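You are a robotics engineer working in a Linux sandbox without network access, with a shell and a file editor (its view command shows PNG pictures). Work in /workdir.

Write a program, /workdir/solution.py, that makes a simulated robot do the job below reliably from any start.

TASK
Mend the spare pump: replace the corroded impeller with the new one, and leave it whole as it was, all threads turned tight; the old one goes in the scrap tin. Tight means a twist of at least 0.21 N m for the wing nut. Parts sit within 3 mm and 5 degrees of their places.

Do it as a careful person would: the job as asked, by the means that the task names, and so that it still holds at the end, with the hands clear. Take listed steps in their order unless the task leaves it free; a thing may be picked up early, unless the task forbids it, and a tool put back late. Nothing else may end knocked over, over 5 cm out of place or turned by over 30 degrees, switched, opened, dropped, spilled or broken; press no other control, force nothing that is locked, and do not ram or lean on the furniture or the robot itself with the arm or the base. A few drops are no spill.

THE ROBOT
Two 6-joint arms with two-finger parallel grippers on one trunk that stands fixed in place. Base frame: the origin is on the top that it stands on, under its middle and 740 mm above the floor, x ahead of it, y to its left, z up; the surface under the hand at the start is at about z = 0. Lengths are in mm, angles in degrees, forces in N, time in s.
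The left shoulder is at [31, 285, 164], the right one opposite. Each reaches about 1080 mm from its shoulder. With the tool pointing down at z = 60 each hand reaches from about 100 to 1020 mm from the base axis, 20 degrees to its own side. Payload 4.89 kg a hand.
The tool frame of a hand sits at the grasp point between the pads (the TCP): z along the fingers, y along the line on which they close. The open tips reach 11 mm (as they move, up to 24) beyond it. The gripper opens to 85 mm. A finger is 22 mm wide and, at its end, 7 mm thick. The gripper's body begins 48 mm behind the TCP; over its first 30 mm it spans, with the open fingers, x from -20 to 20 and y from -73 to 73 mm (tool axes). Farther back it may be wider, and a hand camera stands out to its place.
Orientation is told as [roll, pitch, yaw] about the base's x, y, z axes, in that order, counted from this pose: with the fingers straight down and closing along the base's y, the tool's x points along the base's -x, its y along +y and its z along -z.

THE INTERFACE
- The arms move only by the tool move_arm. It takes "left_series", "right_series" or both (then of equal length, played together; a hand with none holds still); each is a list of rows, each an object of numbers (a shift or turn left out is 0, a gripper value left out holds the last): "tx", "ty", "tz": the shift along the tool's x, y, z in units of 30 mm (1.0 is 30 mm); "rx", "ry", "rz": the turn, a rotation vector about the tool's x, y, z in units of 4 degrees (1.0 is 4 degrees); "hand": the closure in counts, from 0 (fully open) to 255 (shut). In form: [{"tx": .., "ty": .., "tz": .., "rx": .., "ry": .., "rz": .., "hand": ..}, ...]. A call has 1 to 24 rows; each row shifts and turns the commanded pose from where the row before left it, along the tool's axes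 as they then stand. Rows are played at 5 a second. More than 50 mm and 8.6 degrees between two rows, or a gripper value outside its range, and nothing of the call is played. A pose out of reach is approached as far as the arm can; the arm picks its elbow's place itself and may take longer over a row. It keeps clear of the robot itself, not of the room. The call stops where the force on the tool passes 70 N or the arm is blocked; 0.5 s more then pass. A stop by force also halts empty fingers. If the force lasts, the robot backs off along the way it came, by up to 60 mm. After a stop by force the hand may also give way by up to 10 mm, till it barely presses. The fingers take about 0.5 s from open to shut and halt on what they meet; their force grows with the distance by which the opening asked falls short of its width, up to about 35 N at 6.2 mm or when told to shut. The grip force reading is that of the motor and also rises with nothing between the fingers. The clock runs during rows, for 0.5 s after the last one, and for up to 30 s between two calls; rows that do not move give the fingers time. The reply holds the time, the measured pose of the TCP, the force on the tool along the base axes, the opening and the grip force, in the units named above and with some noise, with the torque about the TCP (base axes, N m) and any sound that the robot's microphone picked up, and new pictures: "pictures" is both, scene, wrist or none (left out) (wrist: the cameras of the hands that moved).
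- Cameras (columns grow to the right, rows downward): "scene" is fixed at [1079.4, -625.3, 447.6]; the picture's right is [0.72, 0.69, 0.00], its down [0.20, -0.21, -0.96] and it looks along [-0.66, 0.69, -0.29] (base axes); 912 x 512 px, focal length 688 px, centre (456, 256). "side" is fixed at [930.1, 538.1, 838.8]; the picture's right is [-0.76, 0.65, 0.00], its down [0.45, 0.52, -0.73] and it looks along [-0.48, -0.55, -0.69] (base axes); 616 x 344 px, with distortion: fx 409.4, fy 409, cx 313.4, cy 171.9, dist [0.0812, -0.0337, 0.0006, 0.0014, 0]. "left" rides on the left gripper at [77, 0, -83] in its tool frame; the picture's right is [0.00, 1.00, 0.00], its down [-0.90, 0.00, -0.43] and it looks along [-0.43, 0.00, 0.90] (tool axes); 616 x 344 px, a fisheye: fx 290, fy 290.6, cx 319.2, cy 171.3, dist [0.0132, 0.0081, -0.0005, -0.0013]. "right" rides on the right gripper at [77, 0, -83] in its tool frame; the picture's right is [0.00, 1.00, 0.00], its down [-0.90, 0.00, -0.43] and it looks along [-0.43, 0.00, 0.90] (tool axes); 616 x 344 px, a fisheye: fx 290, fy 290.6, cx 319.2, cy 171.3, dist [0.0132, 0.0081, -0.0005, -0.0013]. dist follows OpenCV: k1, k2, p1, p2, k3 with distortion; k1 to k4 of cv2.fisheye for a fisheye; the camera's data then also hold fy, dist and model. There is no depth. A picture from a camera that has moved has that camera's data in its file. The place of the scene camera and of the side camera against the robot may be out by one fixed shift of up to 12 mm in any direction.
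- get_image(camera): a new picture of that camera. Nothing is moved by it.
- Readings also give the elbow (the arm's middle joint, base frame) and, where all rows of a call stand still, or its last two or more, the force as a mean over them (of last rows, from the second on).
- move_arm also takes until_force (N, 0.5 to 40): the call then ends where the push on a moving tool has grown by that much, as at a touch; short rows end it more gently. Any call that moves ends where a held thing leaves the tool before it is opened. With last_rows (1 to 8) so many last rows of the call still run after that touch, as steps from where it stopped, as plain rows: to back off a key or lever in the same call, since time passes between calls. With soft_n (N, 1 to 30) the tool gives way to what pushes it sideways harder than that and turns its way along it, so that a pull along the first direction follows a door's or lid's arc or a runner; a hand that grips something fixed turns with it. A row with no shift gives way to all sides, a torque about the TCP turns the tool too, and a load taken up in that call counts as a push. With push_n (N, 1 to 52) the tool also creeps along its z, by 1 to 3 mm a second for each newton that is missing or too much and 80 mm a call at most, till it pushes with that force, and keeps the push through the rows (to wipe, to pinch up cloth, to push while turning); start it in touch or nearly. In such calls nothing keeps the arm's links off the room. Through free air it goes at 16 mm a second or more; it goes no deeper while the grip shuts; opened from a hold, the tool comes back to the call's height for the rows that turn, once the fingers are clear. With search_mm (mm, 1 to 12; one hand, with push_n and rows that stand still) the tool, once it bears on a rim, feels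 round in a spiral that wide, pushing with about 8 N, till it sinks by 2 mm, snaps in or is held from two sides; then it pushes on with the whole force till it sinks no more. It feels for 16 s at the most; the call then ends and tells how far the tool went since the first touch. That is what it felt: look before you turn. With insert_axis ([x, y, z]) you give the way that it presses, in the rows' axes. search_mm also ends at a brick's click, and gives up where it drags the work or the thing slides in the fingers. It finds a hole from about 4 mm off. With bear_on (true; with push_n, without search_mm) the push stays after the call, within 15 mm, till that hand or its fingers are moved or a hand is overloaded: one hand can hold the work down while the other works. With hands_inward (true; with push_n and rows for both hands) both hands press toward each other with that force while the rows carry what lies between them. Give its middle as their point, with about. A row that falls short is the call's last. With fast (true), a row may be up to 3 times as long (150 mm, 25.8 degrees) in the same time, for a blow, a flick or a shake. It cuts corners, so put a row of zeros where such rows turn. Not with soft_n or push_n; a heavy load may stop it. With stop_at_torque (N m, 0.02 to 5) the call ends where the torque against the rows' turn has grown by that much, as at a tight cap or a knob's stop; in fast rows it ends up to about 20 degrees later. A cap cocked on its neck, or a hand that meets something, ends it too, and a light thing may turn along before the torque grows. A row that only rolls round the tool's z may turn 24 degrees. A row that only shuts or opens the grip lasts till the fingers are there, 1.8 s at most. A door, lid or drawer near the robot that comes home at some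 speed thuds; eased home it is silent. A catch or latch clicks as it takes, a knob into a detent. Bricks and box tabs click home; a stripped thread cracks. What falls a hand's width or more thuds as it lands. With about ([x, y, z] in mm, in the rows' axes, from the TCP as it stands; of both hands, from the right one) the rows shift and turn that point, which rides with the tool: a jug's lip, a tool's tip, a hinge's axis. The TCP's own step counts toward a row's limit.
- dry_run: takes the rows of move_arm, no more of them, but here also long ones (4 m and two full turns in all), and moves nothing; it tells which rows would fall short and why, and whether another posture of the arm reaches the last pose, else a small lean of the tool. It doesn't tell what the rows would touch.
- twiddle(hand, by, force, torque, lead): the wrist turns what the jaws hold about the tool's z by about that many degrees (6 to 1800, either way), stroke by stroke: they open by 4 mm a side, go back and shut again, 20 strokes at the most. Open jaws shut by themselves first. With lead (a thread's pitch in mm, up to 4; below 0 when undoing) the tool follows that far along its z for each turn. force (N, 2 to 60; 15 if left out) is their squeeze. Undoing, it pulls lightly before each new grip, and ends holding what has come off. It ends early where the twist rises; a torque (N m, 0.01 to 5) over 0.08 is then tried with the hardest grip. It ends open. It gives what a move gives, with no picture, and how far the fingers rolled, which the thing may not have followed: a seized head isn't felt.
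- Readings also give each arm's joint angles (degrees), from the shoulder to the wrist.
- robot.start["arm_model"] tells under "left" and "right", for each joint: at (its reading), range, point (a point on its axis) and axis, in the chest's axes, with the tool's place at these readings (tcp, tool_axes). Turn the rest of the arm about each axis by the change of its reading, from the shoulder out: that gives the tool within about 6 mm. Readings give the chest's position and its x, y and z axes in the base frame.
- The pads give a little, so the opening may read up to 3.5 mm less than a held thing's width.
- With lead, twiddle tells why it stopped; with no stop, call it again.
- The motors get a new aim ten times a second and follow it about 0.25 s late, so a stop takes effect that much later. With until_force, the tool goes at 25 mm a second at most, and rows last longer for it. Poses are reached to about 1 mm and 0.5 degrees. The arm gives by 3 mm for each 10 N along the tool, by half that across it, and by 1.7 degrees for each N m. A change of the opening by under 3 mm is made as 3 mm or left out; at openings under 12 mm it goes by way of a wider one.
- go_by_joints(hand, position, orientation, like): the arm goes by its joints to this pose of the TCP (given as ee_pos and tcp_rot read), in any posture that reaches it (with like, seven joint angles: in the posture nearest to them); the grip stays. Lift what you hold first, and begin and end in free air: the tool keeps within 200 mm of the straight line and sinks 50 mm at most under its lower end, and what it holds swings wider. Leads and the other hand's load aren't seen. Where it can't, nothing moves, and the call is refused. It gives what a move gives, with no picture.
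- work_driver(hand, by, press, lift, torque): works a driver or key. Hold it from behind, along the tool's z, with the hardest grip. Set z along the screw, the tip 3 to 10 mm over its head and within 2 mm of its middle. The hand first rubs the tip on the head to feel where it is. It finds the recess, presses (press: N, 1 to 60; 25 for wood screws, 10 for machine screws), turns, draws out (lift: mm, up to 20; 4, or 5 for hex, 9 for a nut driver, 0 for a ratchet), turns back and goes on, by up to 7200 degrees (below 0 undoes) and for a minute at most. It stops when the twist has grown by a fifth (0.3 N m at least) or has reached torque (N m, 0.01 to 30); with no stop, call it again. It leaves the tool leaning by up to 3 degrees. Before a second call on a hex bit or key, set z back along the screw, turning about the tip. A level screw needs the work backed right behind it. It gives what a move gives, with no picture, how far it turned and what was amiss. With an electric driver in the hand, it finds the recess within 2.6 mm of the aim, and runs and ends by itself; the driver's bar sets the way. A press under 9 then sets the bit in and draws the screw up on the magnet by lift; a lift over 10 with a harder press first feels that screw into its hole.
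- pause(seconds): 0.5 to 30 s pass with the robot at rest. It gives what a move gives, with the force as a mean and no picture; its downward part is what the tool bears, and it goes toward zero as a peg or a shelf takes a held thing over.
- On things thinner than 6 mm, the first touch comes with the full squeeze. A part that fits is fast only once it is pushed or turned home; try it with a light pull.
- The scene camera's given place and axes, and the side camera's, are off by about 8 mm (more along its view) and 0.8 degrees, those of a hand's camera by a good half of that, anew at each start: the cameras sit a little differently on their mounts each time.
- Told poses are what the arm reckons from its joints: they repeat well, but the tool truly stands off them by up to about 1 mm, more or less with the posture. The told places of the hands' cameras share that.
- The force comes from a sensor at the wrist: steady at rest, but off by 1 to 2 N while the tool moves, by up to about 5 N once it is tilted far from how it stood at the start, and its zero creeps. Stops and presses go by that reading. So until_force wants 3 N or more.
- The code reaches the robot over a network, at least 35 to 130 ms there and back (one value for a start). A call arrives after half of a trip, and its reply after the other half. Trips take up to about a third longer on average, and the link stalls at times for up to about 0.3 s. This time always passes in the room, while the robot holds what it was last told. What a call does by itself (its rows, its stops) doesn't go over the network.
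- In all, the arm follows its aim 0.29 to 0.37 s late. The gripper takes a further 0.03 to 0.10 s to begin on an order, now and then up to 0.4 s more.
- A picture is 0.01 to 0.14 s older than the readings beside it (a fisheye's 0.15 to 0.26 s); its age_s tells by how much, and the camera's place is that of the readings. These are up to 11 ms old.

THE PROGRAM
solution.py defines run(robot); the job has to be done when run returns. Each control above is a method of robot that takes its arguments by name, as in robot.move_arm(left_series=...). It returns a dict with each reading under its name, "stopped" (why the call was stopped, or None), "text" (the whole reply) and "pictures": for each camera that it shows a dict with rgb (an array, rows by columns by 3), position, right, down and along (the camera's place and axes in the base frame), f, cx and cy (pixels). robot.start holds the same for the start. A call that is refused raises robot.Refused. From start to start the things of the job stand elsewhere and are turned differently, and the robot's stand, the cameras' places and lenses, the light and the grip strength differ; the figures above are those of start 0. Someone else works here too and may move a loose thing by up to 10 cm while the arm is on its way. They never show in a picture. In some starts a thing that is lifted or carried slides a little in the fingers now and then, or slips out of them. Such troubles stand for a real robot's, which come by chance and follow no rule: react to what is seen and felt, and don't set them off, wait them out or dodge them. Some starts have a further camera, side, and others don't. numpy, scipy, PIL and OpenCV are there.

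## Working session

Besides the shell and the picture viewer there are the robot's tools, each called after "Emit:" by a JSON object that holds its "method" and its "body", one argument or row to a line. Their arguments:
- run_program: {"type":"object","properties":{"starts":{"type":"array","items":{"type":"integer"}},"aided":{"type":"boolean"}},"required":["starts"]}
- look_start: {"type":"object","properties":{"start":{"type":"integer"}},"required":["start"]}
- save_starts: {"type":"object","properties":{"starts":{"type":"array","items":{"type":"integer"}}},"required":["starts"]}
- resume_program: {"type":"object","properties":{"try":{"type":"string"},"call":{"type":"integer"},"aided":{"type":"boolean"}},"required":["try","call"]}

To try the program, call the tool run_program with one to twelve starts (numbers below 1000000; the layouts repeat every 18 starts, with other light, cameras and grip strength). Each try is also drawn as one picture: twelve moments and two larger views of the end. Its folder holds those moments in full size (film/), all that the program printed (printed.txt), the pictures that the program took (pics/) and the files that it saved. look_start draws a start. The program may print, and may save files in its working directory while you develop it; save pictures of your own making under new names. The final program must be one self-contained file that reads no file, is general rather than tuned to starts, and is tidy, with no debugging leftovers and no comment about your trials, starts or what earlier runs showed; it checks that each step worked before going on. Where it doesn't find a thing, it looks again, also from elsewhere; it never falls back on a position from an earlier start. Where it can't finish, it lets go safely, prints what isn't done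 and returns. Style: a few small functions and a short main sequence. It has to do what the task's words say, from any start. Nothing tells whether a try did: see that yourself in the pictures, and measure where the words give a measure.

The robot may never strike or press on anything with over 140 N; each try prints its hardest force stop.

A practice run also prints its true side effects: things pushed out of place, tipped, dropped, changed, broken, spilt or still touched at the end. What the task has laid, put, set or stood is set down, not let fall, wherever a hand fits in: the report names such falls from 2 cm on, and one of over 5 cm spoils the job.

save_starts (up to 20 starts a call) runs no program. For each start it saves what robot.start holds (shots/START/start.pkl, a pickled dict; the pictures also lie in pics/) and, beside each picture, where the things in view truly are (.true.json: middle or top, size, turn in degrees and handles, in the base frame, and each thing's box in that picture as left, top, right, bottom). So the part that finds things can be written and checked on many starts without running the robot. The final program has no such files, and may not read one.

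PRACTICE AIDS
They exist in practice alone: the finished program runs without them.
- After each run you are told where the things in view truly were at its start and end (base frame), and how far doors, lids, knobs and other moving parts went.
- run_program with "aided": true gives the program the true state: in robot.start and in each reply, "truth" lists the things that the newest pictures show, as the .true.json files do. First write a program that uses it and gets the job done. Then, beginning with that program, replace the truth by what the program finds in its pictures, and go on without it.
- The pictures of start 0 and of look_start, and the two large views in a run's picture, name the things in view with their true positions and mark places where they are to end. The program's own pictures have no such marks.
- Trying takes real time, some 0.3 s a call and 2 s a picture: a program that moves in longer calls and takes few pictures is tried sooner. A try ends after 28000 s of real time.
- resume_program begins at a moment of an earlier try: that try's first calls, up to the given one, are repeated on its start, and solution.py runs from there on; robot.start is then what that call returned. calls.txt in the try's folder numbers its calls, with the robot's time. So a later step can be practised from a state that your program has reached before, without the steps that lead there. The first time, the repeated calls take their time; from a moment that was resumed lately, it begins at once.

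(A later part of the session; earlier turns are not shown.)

Emit:
{"method": "run_program", "body": {
  "starts": [1,2,3,11,12,15],
  "aided": true
}}

```text
start 1: the program ran to its end; ended at 276 s after 131 calls; force stops 0; side effects: none; picture: runs/015_start1/film.png
truly, at the start (base frame, mm): pump motor middle [412.0, 15.0, 71.0], turned 123.0 degrees; new impeller middle [554.0, 224.0, 19.0], turned -8.0 degrees; pump cover middle [413.0, 15.0, 138.0], turned 123.0 degrees; wing nut middle [380.0, 65.0, 139.0], turned 123.0 degrees; wing nut middle [445.0, -35.0, 139.0], turned 123.0 degrees; spare scrap top [497.0, -213.0, 4.0], turned 101.0 degrees; scrap tin middle [497.0, -213.0, 16.0], turned 101.0 degrees; spare pump leaflet middle [181.0, 115.0, 133.0], turned 92.0 degrees; pump board middle [503.0, 343.0, 5.0], turned 90.0 degrees
truly, at the end (base frame, mm): pump motor middle [412.0, 15.0, 71.0], turned 123.0 degrees; new impeller middle [554.0, 224.0, 19.0], turned -8.0 degrees; pump cover middle [402.0, 253.0, 25.0], turned 123.0 degrees; shaft retainer middle [413.0, 373.0, 17.0], turned 123.0 degrees; wing nut middle [512.0, 324.0, 20.0], turned 144.0 degrees; wing nut middle [602.0, 312.0, 20.0], turned 136.0 degrees; corroded impeller middle [417.0, 6.0, 144.0], turned 105.0 degrees; spare scrap top [497.0, -213.0, 4.0], turned 101.0 degrees; scrap tin middle [497.0, -213.0, 16.0], turned 101.0 degrees; spare pump leaflet middle [204.0, 119.0, 133.0], turned 87.0 degrees

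start 2: the program ran to its end; ended at 214 s after 89 calls; force stops 0; side effects: none; picture: runs/015_start2/film.png
truly, at the start (base frame, mm): pump motor middle [546.0, 64.0, 71.0], turned 117.0 degrees; new impeller middle [552.0, 355.0, 19.0], turned 87.0 degrees; pump cover middle [546.0, 65.0, 138.0], turned 117.0 degrees; wing nut middle [519.0, 118.0, 139.0], turned 117.0 degrees; wing nut middle [574.0, 11.0, 139.0], turned 117.0 degrees; spare scrap top [544.0, -163.0, 4.0], turned 93.0 degrees; scrap tin middle [544.0, -163.0, 16.0], turned 93.0 degrees; pump board middle [537.0, 371.0, 5.0], turned 89.0 degrees
truly, at the end (base frame, mm): pump motor middle [546.0, 64.0, 71.0], turned 117.0 degrees; new impeller middle [552.0, 355.0, 19.0], turned 87.0 degrees; pump cover middle [442.0, 54.0, 21.0], turned 83.0 degrees; shaft retainer middle [546.0, 64.0, 140.0], turned 117.0 degrees; wing nut middle [604.0, 270.0, 20.0], turned 122.0 degrees; wing nut middle [648.0, 389.0, 20.0], turned 117.0 degrees; corroded impeller middle [546.0, 64.0, 122.0], turned 117.0 degrees; spare scrap top [544.0, -163.0, 4.0], turned 93.0 degrees; pump board middle [537.0, 371.0, 5.0], turned 89.0 degrees; spare pump leaflet middle [255.0, 69.0, 133.0], turned 97.0 degrees; flame spreader middle [465.0, 188.0, -288.0], turned 90.0 degrees; small flame sleeve middle [465.0, 90.0, -268.0], turned 90.0 degrees; sleeve board middle [360.0, 185.0, -293.0], turned 90.0 degrees; wick board middle [360.0, 475.0, -298.0], turned 90.0 degrees; green bamboo mould middle [-10.0, 280.0, 34.0], turned -102.0 degrees

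start 3: the program ran to its end; ended at 722 s after 491 calls; force stops 0; side effects: none; picture: runs/015_start3/film.png
truly, at the start (base frame, mm): pump motor middle [483.0, -62.0, 71.0], turned 45.0 degrees; new impeller middle [449.0, 285.0, 19.0], turned 149.0 degrees; pump cover middle [483.0, -62.0, 138.0], turned 45.0 degrees; wing nut middle [526.0, -20.0, 139.0], turned 45.0 degrees; wing nut middle [441.0, -104.0, 139.0], turned 45.0 degrees; spare scrap top [558.0, -276.0, 4.0], turned 75.0 degrees; spare pump leaflet middle [223.0, -25.0, 133.0], turned 99.0 degrees; scrap tin middle [558.0, -276.0, 16.0], turned 75.0 degrees; pump board middle [554.0, 270.0, 5.0], turned 90.0 degrees
truly, at the end (base frame, mm): pump motor middle [483.0, -62.0, 71.0], turned 45.0 degrees; new impeller middle [484.0, -63.0, 122.0], turned 113.0 degrees; pump cover middle [483.0, -62.0, 138.0], turned 45.0 degrees; wing nut middle [526.0, -20.0, 139.0], turned -166.0 degrees; wing nut middle [441.0, -105.0, 139.0], turned -162.0 degrees; corroded impeller middle [559.0, -276.0, 14.0], turned 47.0 degrees; spare scrap top [558.0, -276.0, 4.0], turned 75.0 degrees

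start 11: the program ran to its end; ended at 337 s after 204 calls; force stops 0; side effects: none; picture: runs/015_start11/film.png
truly, at the start (base frame, mm): pump motor middle [455.0, 34.0, 71.0], turned 39.0 degrees; new impeller middle [544.0, 311.0, 19.0], turned 18.0 degrees; pump cover middle [455.0, 33.0, 138.0], turned 39.0 degrees; wing nut middle [502.0, 71.0, 139.0], turned 39.0 degrees; wing nut middle [409.0, -4.0, 139.0], turned 39.0 degrees; spare scrap top [264.0, -116.0, 4.0], turned 82.0 degrees; spare pump leaflet middle [268.0, 314.0, 133.0], turned 41.0 degrees; pump board middle [626.0, 248.0, 5.0], turned 40.0 degrees
truly, at the end (base frame, mm): pump motor middle [455.0, 33.0, 71.0], turned 39.0 degrees; new impeller middle [456.0, 33.0, 122.0], turned -14.0 degrees; pump cover middle [648.0, 161.0, 25.0], turned 39.0 degrees; shaft retainer middle [440.0, 55.0, 127.0], turned -146.0 degrees; wing nut middle [530.0, 206.0, 20.0], turned -148.0 degrees; wing nut middle [645.0, 290.0, 20.0], turned -139.0 degrees; corroded impeller middle [265.0, -116.0, 14.0], turned 38.0 degrees; spare scrap top [264.0, -116.0, 4.0], turned 82.0 degrees; scrap tin middle [264.0, -116.0, 16.0], turned 82.0 degrees; spare pump leaflet middle [285.0, 291.0, 133.0], turned 47.0 degrees; pump board middle [626.0, 248.0, 5.0], turned 40.0 degrees

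start 12: the program ran to its end; ended at 668 s after 382 calls; force stops 0; side effects: none; picture: runs/015_start12/film.png
truly, at the start (base frame, mm): pump motor middle [526.0, -95.0, 71.0], turned 81.0 degrees; new impeller middle [493.0, 320.0, 19.0], turned 108.0 degrees; pump cover middle [526.0, -95.0, 138.0], turned 81.0 degrees; wing nut middle [535.0, -36.0, 139.0], turned 81.0 degrees; wing nut middle [517.0, -154.0, 139.0], turned 81.0 degrees; spare scrap top [485.0, -326.0, 4.0], turned 84.0 degrees; scrap tin middle [485.0, -326.0, 16.0], turned 84.0 degrees; pump board middle [528.0, 199.0, 5.0], turned 101.0 degrees
truly, at the end (base frame, mm): pump motor middle [526.0, -95.0, 71.0], turned 81.0 degrees; new impeller middle [526.0, -94.0, 122.0], turned 68.0 degrees; pump cover middle [526.0, -95.0, 138.0], turned 81.0 degrees; wing nut middle [535.0, -35.0, 139.0], turned -125.0 degrees; wing nut middle [516.0, -154.0, 139.0], turned -128.0 degrees; corroded impeller middle [485.0, -326.0, 14.0], turned 88.0 degrees; spare scrap top [485.0, -326.0, 4.0], turned 84.0 degrees

start 15: the program ran to its end; ended at 660 s after 381 calls; force stops 0; side effects: none; picture: runs/015_start15/film.png
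truly, at the start (base frame, mm): pump motor middle [586.0, -40.0, 71.0], turned 128.0 degrees; new impeller middle [549.0, 277.0, 19.0], turned -7.0 degrees; pump cover middle [586.0, -39.0, 138.0], turned 128.0 degrees; wing nut middle [549.0, 8.0, 139.0], turned 128.0 degrees; wing nut middle [622.0, -87.0, 139.0], turned 128.0 degrees; spare scrap top [500.0, -289.0, 4.0], turned 71.0 degrees; scrap tin middle [500.0, -289.0, 16.0], turned 71.0 degrees; pump board middle [524.0, 293.0, 5.0], turned 81.0 degrees; spare pump leaflet middle [214.0, 87.0, 133.0], turned 97.0 degrees
truly, at the end (base frame, mm): pump motor middle [585.0, -39.0, 71.0], turned 128.0 degrees; new impeller middle [585.0, -39.0, 122.0], turned -38.0 degrees; pump cover middle [586.0, -38.0, 138.0], turned 128.0 degrees; wing nut middle [549.0, 8.0, 139.0], turned -81.0 degrees; wing nut middle [622.0, -86.0, 139.0], turned -79.0 degrees; corroded impeller middle [500.0, -289.0, 14.0], turned 129.0 degrees; spare scrap top [500.0, -289.0, 4.0], turned 71.0 degrees
```

```bash
cd /workdir; ls runs; cat > w/st.py <<'E'
import sys, json, glob, pickle
for s in sys.argv[1:]:
    d=pickle.load(open(f'shots/{s}/start.pkl','rb'))
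    T={}
    for f in glob.glob(f'shots/{s}/pics/*.true.json'):
        for t in json.load(open(f))['things']: T[t['name']]=t
    print(s, int(s)%18, d['left_ee_pos'], d['right_ee_pos'], list(d['pictures']), d['pictures']['scene']['position'], [(k[-8:],T[k]['centre'][:2],T[k]['yaw']) for k in ('pump motor','new impeller','scrap tin','pump board') if k in T])
E
python3 w/st.py 0 18 1 19 11 29 1001 17 35 12 1002
```

```text
002_start17
003_start0
004_start0
005_start0
006_start0
007_start0
008_start0
009_start0
010_start0
011_start0
012_start0
013_start17
015_start1
015_start11
015_start12
015_start15
015_start2
015_start3
0 0 [531.8, 180.3, 367.3] [499.6, -255.0, 426.6] ['scene', 'right', 'left', 'side'] [1079.4 -625.3  447.6] [('mp motor', [492.0, 8.0], 50.0), ('impeller', [387.0, 359.0], 80.0), ('crap tin', [437.0, -239.0], 106.0), ('mp board', [461.0, 365.0], 91.0)]
18 0 [515.3, 221.6, 386.0] [565.1, -299.3, 381.7] ['scene', 'right', 'left', 'side'] [1221.5 -494.8  389.9] [('mp motor', [492.0, 8.0], 50.0), ('impeller', [387.0, 359.0], 80.0), ('crap tin', [437.0, -239.0], 106.0), ('mp board', [461.0, 365.0], 91.0)]
1 1 [456.7, 130.8, 355.0] [513.1, -281.8, 354.7] ['scene', 'right', 'left', 'side'] [ 847.6 -760.3  424.1] [('mp motor', [412.0, 15.0], 123.0), ('impeller', [554.0, 224.0], -8.0), ('crap tin', [497.0, -213.0], 101.0), ('mp board', [503.0, 343.0], 90.0)]
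19 1 [357.4, 152.5, 392.1] [513.7, -281.9, 393.5] ['scene', 'right', 'left', 'side'] [ 940.  -665.9  543. ] [('mp motor', [412.0, 15.0], 123.0), ('impeller', [554.0, 224.0], -8.0), ('crap tin', [497.0, -213.0], 101.0)]
11 11 [437.0, 185.2, 380.5] [512.8, -281.4, 380.6] ['scene', 'right', 'left', 'side'] [1139.4  407.   512. ] [('mp motor', [455.0, 34.0], 39.0), ('impeller', [544.0, 311.0], 18.0), ('mp board', [626.0, 248.0], 40.0)]
29 11 [426.9, 208.2, 368.2] [513.2, -282.4, 368.8] ['scene', 'right', 'left', 'side'] [1576.2  290.5  509.2] [('mp motor', [455.0, 34.0], 39.0), ('impeller', [544.0, 311.0], 18.0), ('mp board', [626.0, 248.0], 40.0)]
1001 11 [414.1, 231.1, 419.2] [653.4, -282.3, 271.8] ['scene', 'right', 'left', 'side'] [1241.3  334.5  440.6] [('mp motor', [455.0, 34.0], 39.0), ('impeller', [544.0, 311.0], 18.0)]
17 17 [508.1, 238.2, 333.7] [452.3, -144.6, 420.8] ['scene', 'right', 'left', 'side'] [ 347.1 1201.4  533. ] [('mp motor', [424.0, 37.0], 103.0), ('impeller', [123.0, 150.0], -57.0), ('crap tin', [581.0, -169.0], 169.0)]
35 17 [518.4, 214.2, 338.3] [532.4, -176.3, 374.9] ['scene', 'right', 'left', 'side'] [1237.1   38.8  547.4] [('mp motor', [424.0, 37.0], 103.0), ('impeller', [123.0, 150.0], -57.0), ('crap tin', [581.0, -169.0], 169.0)]
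12 12 [461.7, 108.9, 418.5] [501.9, -339.9, 402.6] ['scene', 'right', 'left', 'side'] [ 934.5 1052.1  720.8] [('mp motor', [526.0, -95.0], 81.0), ('impeller', [493.0, 320.0], 108.0), ('crap tin', [485.0, -326.0], 84.0), ('mp board', [528.0, 199.0], 101.0)]
1002 12 [465.8, 91.6, 361.0] [449.1, -335.4, 382.6] ['scene', 'right', 'left', 'side'] [ 884.6 -839.5  350.4] [('mp motor', [526.0, -95.0], 81.0), ('impeller', [493.0, 320.0], 108.0), ('crap tin', [485.0, -326.0], 84.0), ('mp board', [528.0, 199.0], 101.0)]
```

```bash
cd /workdir; for s in 1 2 11; do echo == $s; grep . runs/015_start$s/printed.txt | grep -v stroke | tail -n 9 | cut -c1-230; done; for s in 1 2 3 11 12 15; do echo == $s; grep HELD runs/015_start$s/printed.txt | awk '{gsub(/\[ */,"[");print}' | python3 -c "
import sys,re
for l in sys.stdin:
    m=re.search(r'rel \[(.*?)\] yaw (\S+) tilt (\S+)',l)
    if m:
        v=[float(x) for x in m.group(1).split()]
        if abs(v[0])>2 or int(m.group(3))>0: print(l.strip())
"; grep -E 'TRAVEL|MOVED' runs/015_start$s/printed.txt | cut -c1-200; done; grep -E 'touch|push|T shaft|tq' runs/015_start3/printed.txt | cut -c1-100 | head -40
```

```text
== 1
chest axes: [[1.0, 0.0, 0.0], [0.0, 1.0, 0.0], [0.0, 0.0, 1.0]]
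HELD lay shaft retainer rel [ 1.   0.3 17.2] yaw 90 tilt 0 w 16.8 t 241.1
LAID shaft retainer [413. 373.] [413.0, 373.0, 17.0] 0
PARK [332.5 176.8 559.5] [332.4771955 176.843532  560.       ] None [20.6, -11.4, 0.0, 67.1, 55.9, 90.5, 0.4]
HELD gripped corroded impeller rel [-0.3 -0.9 20.5] yaw 85 tilt 0 w 23.9 t 267.1
HELD lifted corroded impeller rel [-0.2 -0.3 20.1] yaw 85 tilt 0 w 23.9 t 268.9
TIN [497.0, -213.0] [497.0, -213.0, 16.0]
HELD lay corroded impeller not seen 0.0
FAIL lost
== 2
TRAVEL stopped in row 6 (left hand): the held thing left the tool; the commanded pose is now the measured one [456.4 219.2 230. ] [456.45266631 219.23057842 230.        ] -22.9, -431.1, 581.1]
left joints allow a turn about the tool's z of: [210.0, -140.0]
chest position: [-0.0, -0.2, 164.0]
chest axes: [[1.0, 0.0, 0.0], [0.0, 1.0, 0.0], [0.0, 0.0, 1.0]]
heard: thud
stopped in row 6 (left hand): the held thing left the tool; the commanded pose is now the measured one
HELD lay pump cover rel [  83.2 -201.7   40.7] yaw 56 tilt 7 w 0.0 t 214.3
   LOST {'name': 'pump cover', 'centre': [442.0, 54.0, 21.0], 'size': [141.0, 94.0, 32.0], 'yaw': 83.0, 'tilt': 7, 'foot_top_z': [-4.0, 47.0]}
FAIL lost
== 11
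   push [457.4  32.3 161.9] [ 2.   1.3 21.1] []
   push [457.8  32.4 161.2] [ 2.9  1.3 23.6] []
    T shaft retainer [440.0, 55.0, 127.0] [17.0, 17.0, 15.0] -146.0 85 [115.0, 139.0] 
FETCH pump cover [647. 161.] [647.0, 162.0, 25.0] 39.0 0
HELD gripped pump cover rel [-0.5  0.4 21.2] yaw 90 tilt 0 w 37.9 t 331.1
HELD lifted pump cover rel [-1.   0.3 20.7] yaw 90 tilt 0 w 37.9 t 332.0
HELD insert pump cover rel [-22.4 230.1 165.6] yaw 90 tilt 0 w 0.0 t 336.5
   LOST {'name': 'pump cover', 'centre': [648.0, 161.0, 25.0], 'size': [141.0, 94.0, 32.0], 'yaw': 39.0, 'tilt': 0, 'foot_top_z': [9.0, 41.0]}
FAIL lost
== 1
TRAVEL None [410.7 372.7 229.4] [413. 373. 230.] per_width: 85.1
== 2
HELD lay pump cover rel [83.2 -201.7   40.7] yaw 56 tilt 7 w 0.0 t 214.3
TRAVEL stopped in row 6 (left hand): the held thing left the tool; the commanded pose is now the measured one [456.4 219.2 230. ] [456.45266631 219.23057842 230.        ] -22.9, -431.1, 581.1]
== 3
HELD lifted shaft retainer rel [-1.   0.1 17.3] yaw 40 tilt 1 w 16.8 t 309.7
HELD insert shaft retainer rel [-0.8  0.5 17.8] yaw 39 tilt 1 w 16.8 t 317.0
HELD gripped wing nut rel [0.4 -0.5 15. ] yaw 179 tilt 1 w 17.1 t 356.8
HELD lifted wing nut rel [0.5 -0.6 15.5] yaw 179 tilt 1 w 17.1 t 357.8
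HELD insert wing nut rel [0.9 -0.4 15.4] yaw 179 tilt 1 w 17.1 t 362.7
TRAVEL None [542.1 170.5 229.2] [544. 170. 230.] ight_gripper_force: 0.0
TRAVEL None [600.  280.6 231.7] [604. 280. 230.]  44.8
TRAVEL None [481.5 -61.7 233. ] [483. -62. 230.] r_width: 44.8
== 11
HELD off wing nut rel [0.2 -0.3 16.3] yaw 173 tilt 1 w 16.8 t 101.1
HELD lay wing nut rel [-0.6 -0.6 15.9] yaw 173 tilt 1 w 16.8 t 106.3
HELD lay shaft retainer rel [5.6  0.4 28.8] yaw 106 tilt 36 w 16.8 t 230.1
HELD gripped shaft retainer rel [-0.2  0.3 14.2] yaw -135 tilt 93 w 21.1 t 305.1
HELD lifted shaft retainer rel [-0.4  0.4 13.3] yaw -135 tilt 93 w 21.1 t 306.1
HELD insert shaft retainer rel [-0.1  0.5 13.9] yaw -135 tilt 93 w 21.1 t 311.6
HELD insert pump cover rel [-22.4 230.1 165.6] yaw 90 tilt 0 w 0.0 t 336.5
TRAVEL None [ 263.4 -116.5  228.1] [ 264. -116.  230.] .9
TRAVEL None [546.1 311.3 230.9] [544. 311. 230.] per_width: 45.2
== 12
HELD gripped shaft retainer rel [-0.3  0.  18. ] yaw 89 tilt 1 w 17.3 t 329.7
HELD lifted shaft retainer rel [-0.6  0.4 18.7] yaw 89 tilt 1 w 17.3 t 330.9
HELD insert shaft retainer rel [-0.2  0.3 19.2] yaw 89 tilt 1 w 17.3 t 336.6
HELD gripped wing nut rel [-0.2  0.5 15.9] yaw -176 tilt 1 w 16.7 t 378.4
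HELD lifted wing nut rel [-0.4  0.4 15.9] yaw -176 tilt 1 w 16.7 t 379.6
HELD insert wing nut rel [-2.  -1.  15.5] yaw -176 tilt 1 w 16.7 t 388.1
HELD gripped wing nut rel [0.5  0.3 15.9] yaw -175 tilt 2 w 16.7 t 524.0
HELD lifted wing nut rel [0.4  0.8 15.7] yaw -175 tilt 2 w 16.7 t 525.1
HELD insert wing nut rel [0.1 -0.1 16.2] yaw -175 tilt 2 w 16.7 t 533.7
TRAVEL None [ 484.7 -324.   229.3] [ 485. -326.  230.] idth: 22.4
TRAVEL None [492.5 321.9 229.6] [493. 320. 230.] r_width: 44.9
TRAVEL None [527.3 -94.3 228. ] [526. -95. 230.] r_width: 44.9
TRAVEL None [460.1 165.4 230.2] [463.10227707 166.01082665 230.        ] er_width: 44.9
TRAVEL None [523.7 -95.4 229.8] [526. -95. 230.] r_width: 44.9
== 15
HELD gripped wing nut rel [-0.2  0.6 15.9] yaw -175 tilt 3 w 17.3 t 370.9
HELD lifted wing nut rel [-0.4  0.5 15.3] yaw -175 tilt 3 w 17.3 t 372.0
HELD insert wing nut rel [-0.  -0.  15.2] yaw -176 tilt 3 w 17.3 t 380.4
HELD gripped wing nut rel [0.7 -0.4 15.7] yaw -179 tilt 1 w 16.6 t 517.1
HELD lifted wing nut rel [0.8 -0.2 15.5] yaw -179 tilt 1 w 16.6 t 518.2
TRAVEL None [456.3 325.2 230.9] [457.99050546 323.70417936 230.        ] : 45.4
TRAVEL None [584.7 -40.6 229.6] [586. -39. 230.] right_gripper_force: 0.0
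TRAVEL None [636.6 326.4 230.3] [640.46744072 325.17662588 230.        ] r_width: 45.4
   touch [483.6 -63.3 142.7]
   touch [483.9 -62.9 165.2]
   push [483.9 -62.9 165.2] [-0.8  1.   4.2] []
   push [483.9 -62.9 165.2] [-1.8  1.7  8.6] []
   push [483.8 -62.9 165.1] [-2.2  2.3 10.8] []
   push [483.8 -62.9 165. ] [-2.7  2.3 14.8] []
   push [484.1 -63.4 163.9] [-2.4  1.5 17. ] []
   push [483.4 -63.1 157.6] [-2.2  2.1 10.1] []
   push [483.3 -63.1 157.5] [-3.2  2.9 14.3] []
    T shaft retainer [483.0, -62.0, 141.0] [17.0, 17.0, 15.0] -2.0 0 [134.0, 149.0] 
   touch [483.6 -63.3 159.6]
   touch [526.  -20.5 160.4]
   tq 12 0.5 -0.3 16.0
   tq 12 -3.299999999999997 0.24 16.0
   tq 12 -7.899999999999999 0.36 16.0
   tq 12 -13.099999999999998 0.46 16.0
   touch [ 441.2 -104.   160.8]
   tq 11 -133.9 -0.16 15.7
   tq 11 -137.8 0.26 16.0
   tq 11 -142.9 0.28 16.0
   tq 11 -147.7 0.3 16.0
   tq 11 -152.9 0.27 16.5
   tq 11 -158.0 0.26 16.8
   tq 11 -162.9 0.18 16.8
   tq 11 -167.9 0.14 16.8
   tq 11 -173.3 0.08 16.8
   tq 11 -178.4 0.02 16.8
   tq 11 -183.5 -0.03 16.5
   tq 11 -188.19999999999993 0.02 16.0
   tq 12 36.2 -0.27 15.7
   tq 12 32.60000000000001 0.22 16.0
   tq 12 27.5 0.36 16.5
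   tq 12 22.700000000000003 0.32 16.8
   tq 12 17.200000000000003 0.22 16.8
   tq 12 12.199999999999996 0.13 16.8
   tq 12 7.299999999999997 0.09 16.8
   tq 12 2.1000000000000014 0.04 16.8
   tq 12 -3.200000000000003 -0.05 16.5
   tq 12 -8.0 -0.03 16.0
   tq 12 -12.400000000000002 0.22 15.7
```

```bash
cd /workdir; cat > w/vis0.py <<'E'
import numpy as np, cv2, pickle
def project(pic, P):
    R = np.array([pic['right'], pic['down'], pic['along']], float)
    q = (np.asarray(P, float) - pic['position']) @ R.T
    r = np.hypot(q[..., 0], q[..., 1]) + 1e-9
    if pic.get('model') == 'fisheye':
        t = np.arctan2(r, q[..., 2]); k = pic['dist']
        s = t * (1 + k[0]*t**2 + k[1]*t**4 + k[2]*t**6 + k[3]*t**8) / r
    else: s = 1 / q[..., 2]
    return np.stack([pic['f'] * q[..., 0] * s + pic['cx'], pic.get('fy', pic['f']) * q[..., 1] * s + pic['cy']], -1)
def crop(s, P, half=45, z=4):
    u, v = project(s['pic'], P)
    im = cv2.getRectSubPix(np.ascontiguousarray(s['pic']['rgb'][:, :, ::-1]), (2*half, 2*half), (float(u), float(v)))
    return cv2.resize(im, None, fx=z, fy=z, interpolation=cv2.INTER_CUBIC)
def tile(ims, cols):
    ims = list(ims)
    while len(ims) % cols: ims.append(np.zeros_like(ims[0]))
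    return np.vstack([np.hstack(ims[i:i+cols]) for i in range(0, len(ims), cols)])
E
cat > w/c.py <<'E'
from vis0 import *
ims=[]
for s in (3,12,15):
    S=pickle.load(open(f'../runs/015_start{s}/shots.pkl','rb'))
    for tag in ('off held wing nut','laid wing nut','far wing nut','near wing nut','screwed'):
        x=[q for q in S if q['tag']==tag][0]
        t=min([t for t in x['truth'] if t['name']=='wing nut'],key=lambda t:np.linalg.norm(np.array(t['centre'])-x['pos']))
        ims.append(crop(x,t['centre'],40,4))
cv2.imwrite('s.png',tile(ims,5))
E
cd w; python3 c.py
```

```text
(no output)
```

View /workdir/w/s.png

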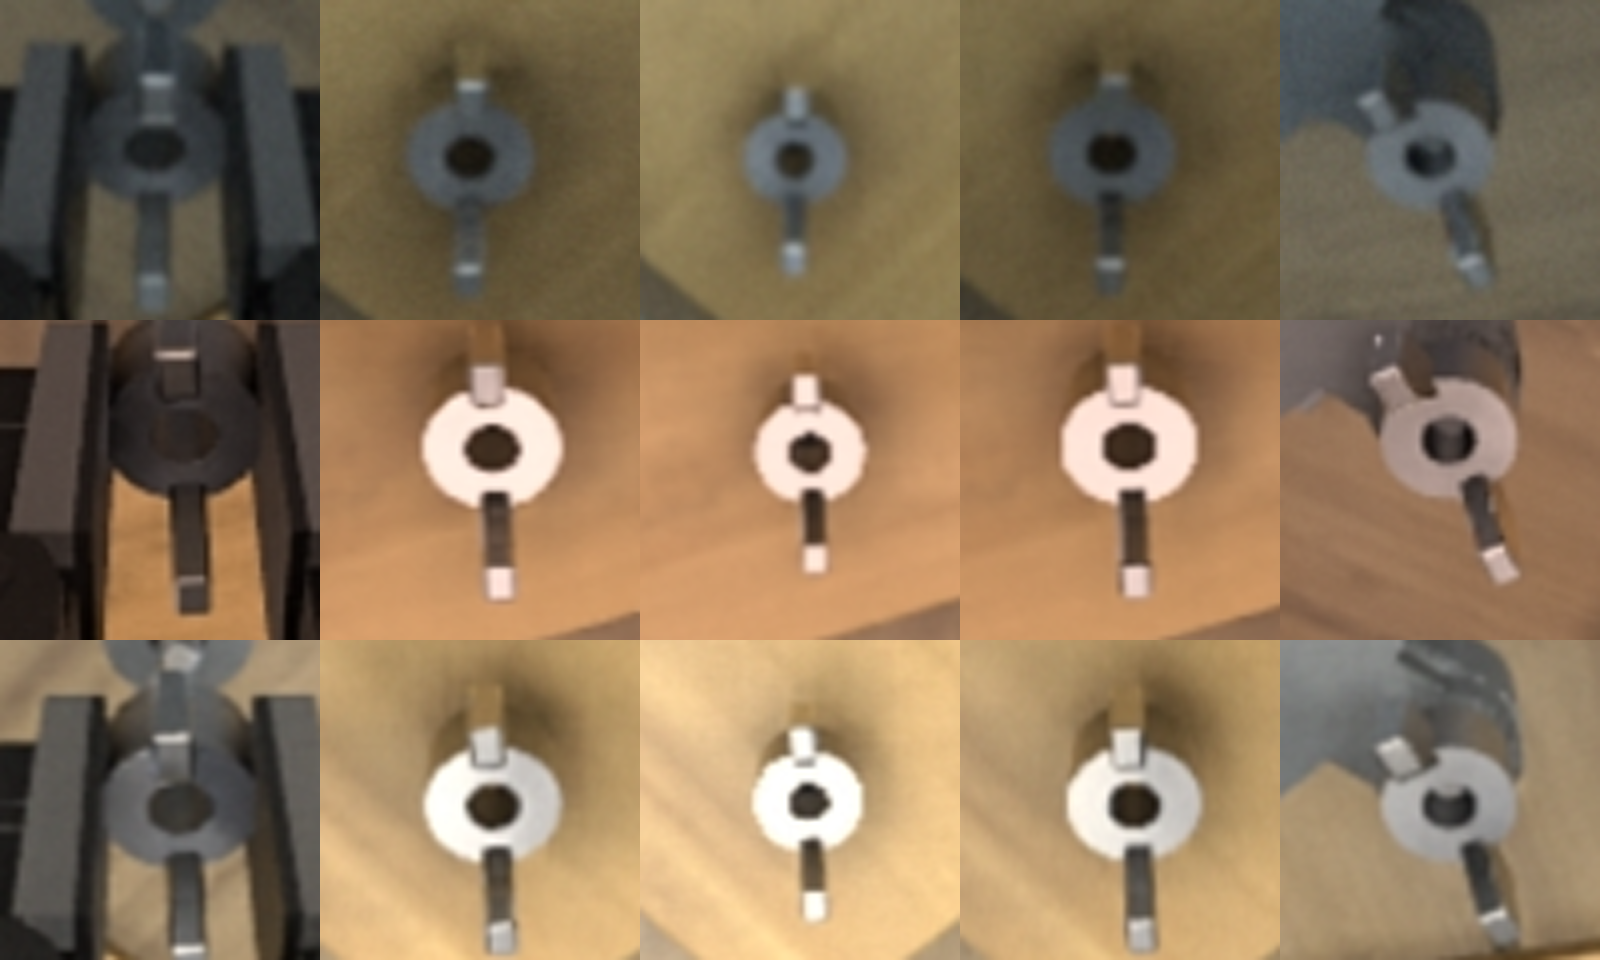

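```bash
cd /workdir; ls; ls w runs; cat w/lib0.py
```

```text
pics
runs
shots
solution.py
start0
w
runs:
002_start17
003_start0
004_start0
005_start0
006_start0
007_start0
008_start0
009_start0
010_start0
011_start0
012_start0
013_start17
015_start1
015_start11
015_start12
015_start15
015_start2
015_start3

w:
aided.py
c.py
card.png
e.py
lib0.py
ov.py
ov0.png
ov1.png
s.png
sheet.py
st.py
vis0.py
import numpy as np, cv2, json, pickle
from scipy.spatial.transform import Rotation as Rot

DOWN = np.diag([-1.0, 1.0, -1.0])
TIP = 23.5

def tool_axes(rpy):
    return Rot.from_euler('xyz', rpy, degrees=True).as_matrix() @ DOWN

def counts(width):
    return float(np.clip(255 * (1 - width / 85.0), 0, 255))

def wrap(a, period=360.0):
    return (a + period / 2) % period - period / 2

class Hand:
    def __init__(self, robot, name, state):
        self.robot, self.name, self.state = robot, name, state
        self.quiet = False
        self.sync()
    def sync(self):
        self.aim = self.pos
        self.aim_yaw = self.yaw
    def read(self, key):
        return self.state['last'][self.name + '_' + key]
    @property
    def pos(self): return np.array(self.read('ee_pos'), float)
    @property
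    def axes(self): return tool_axes(self.read('tcp_rot'))
    @property
    def yaw(self):
        j = self.read('joint angles')
        rough = (j[6] - j[0]) * (1 if self.name == 'left' else -1)
        return rough + wrap(self.read('tcp_rot')[2] - rough)
    @property
    def width(self): return self.read('gripper_width')
    @property
    def force(self): return np.array(self.read('contact_force'), float)
    def note(self, r, tag=''):
        self.state['last'] = r
        n = self.name
        if self.quiet: return r
        f = lambda v: ' '.join(str(x) for x in v)
        print(f"[{r['time_s']:.0f}] {n[0]} {tag} p {f(r[n+'_ee_pos'])} r {f(r[n+'_tcp_rot'])} F {f(r[n+'_contact_force'])} T {f(r[n+'_ft_torque'])} w {r[n+'_gripper_width']} g {r[n+'_gripper_force']} {('STOP ' + str(r['stopped'])[:80]) if r['stopped'] else ''}")
        extra = [l for l in r['text'].split('\n') if not l.startswith(('left_', 'right_', 'time_s', 'chest', 'pictures', 'truth', 'left joints', 'right joints', 'stopped in row'))]
        if extra: print('      >>', ' | '.join(extra)[:400])
        return r
    def play(self, rows, tag='', **kw):
        return self.note(self.robot.move_arm(**{self.name + '_series': rows}, **kw), tag)
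    def rows_to(self, pos, yaw, step=40.0, turn=22.0):
        d = np.asarray(pos, float) - self.aim
        dy = yaw - self.aim_yaw
        if np.linalg.norm(d) > 0: turn = min(turn, 8.0)
        n = int(max(1, np.ceil(np.linalg.norm(d) / step), np.ceil(abs(dy) / turn)))
        rows = []
        for i in range(n):
            t = tool_axes([0, 0, self.aim_yaw + dy * i / n]).T @ d / n / 30
            rows.append(dict(tx=t[0], ty=t[1], tz=t[2], rz=-dy / n / 4))
        return [{k: float(v) for k, v in r.items() if abs(v) > 1e-9} or {'tx': 0.0} for r in rows]
    def go(self, pos=None, yaw=None, step=40.0, turn=22.0, hand=None, tag='go', **kw):
        pos = self.aim if pos is None else np.asarray(pos, float)
        yaw = self.aim_yaw if yaw is None else yaw
        rows = self.rows_to(pos, yaw, step, turn)
        if hand is not None: rows[0]['hand'] = hand
        while rows:
            r = self.play(rows[:24], tag, **kw)
            rows = rows[24:]
            if r['stopped']: break
        if r['stopped']:
            d = pos - self.aim
            if d @ d > 0: self.aim = self.aim + d * np.clip((self.pos - self.aim) @ d / (d @ d), 0, 1)
            if yaw != self.aim_yaw: self.aim_yaw = self.yaw
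        else:
            self.aim, self.aim_yaw = pos.copy(), yaw
        return r
    def by(self, dz, **kw):
        return self.go(self.aim + [0, 0, dz], **kw)
    def grip(self, c, **kw):
        return self.play([{'hand': c}], 'grip', **kw)
    def pause(self, s=0.5):
        return self.note(self.robot.pause(seconds=s), 'pause')
    def twiddle(self, **kw):
        r = self.note(self.robot.twiddle(hand=self.name, **kw), 'twiddle ' + str(kw))
        self.sync()
        return r
    def look(self, cam=None):
        return self.robot.get_image(camera=cam or self.name)
    def truth(self, cam='scene'):
        return self.robot.get_image(camera=cam)['truth']

def show(t, skip=('board', 'scrap', 'leaflet'), only=None):
    for x in t:
        if only and only not in x['name']: continue
        if not any(k in x['name'] for k in skip): print('    T', x['name'], x.get('centre'), x['size'], x['yaw'], x.get('tilt'), x.get('foot_top_z'), {k: v for k, v in x.items() if k not in ('box','name','centre','size','yaw','tilt','foot_top_z')} or '')
def setup(robot):
    st = {'last': robot.start}
    return Hand(robot, 'left', st), Hand(robot, 'right', st)
```

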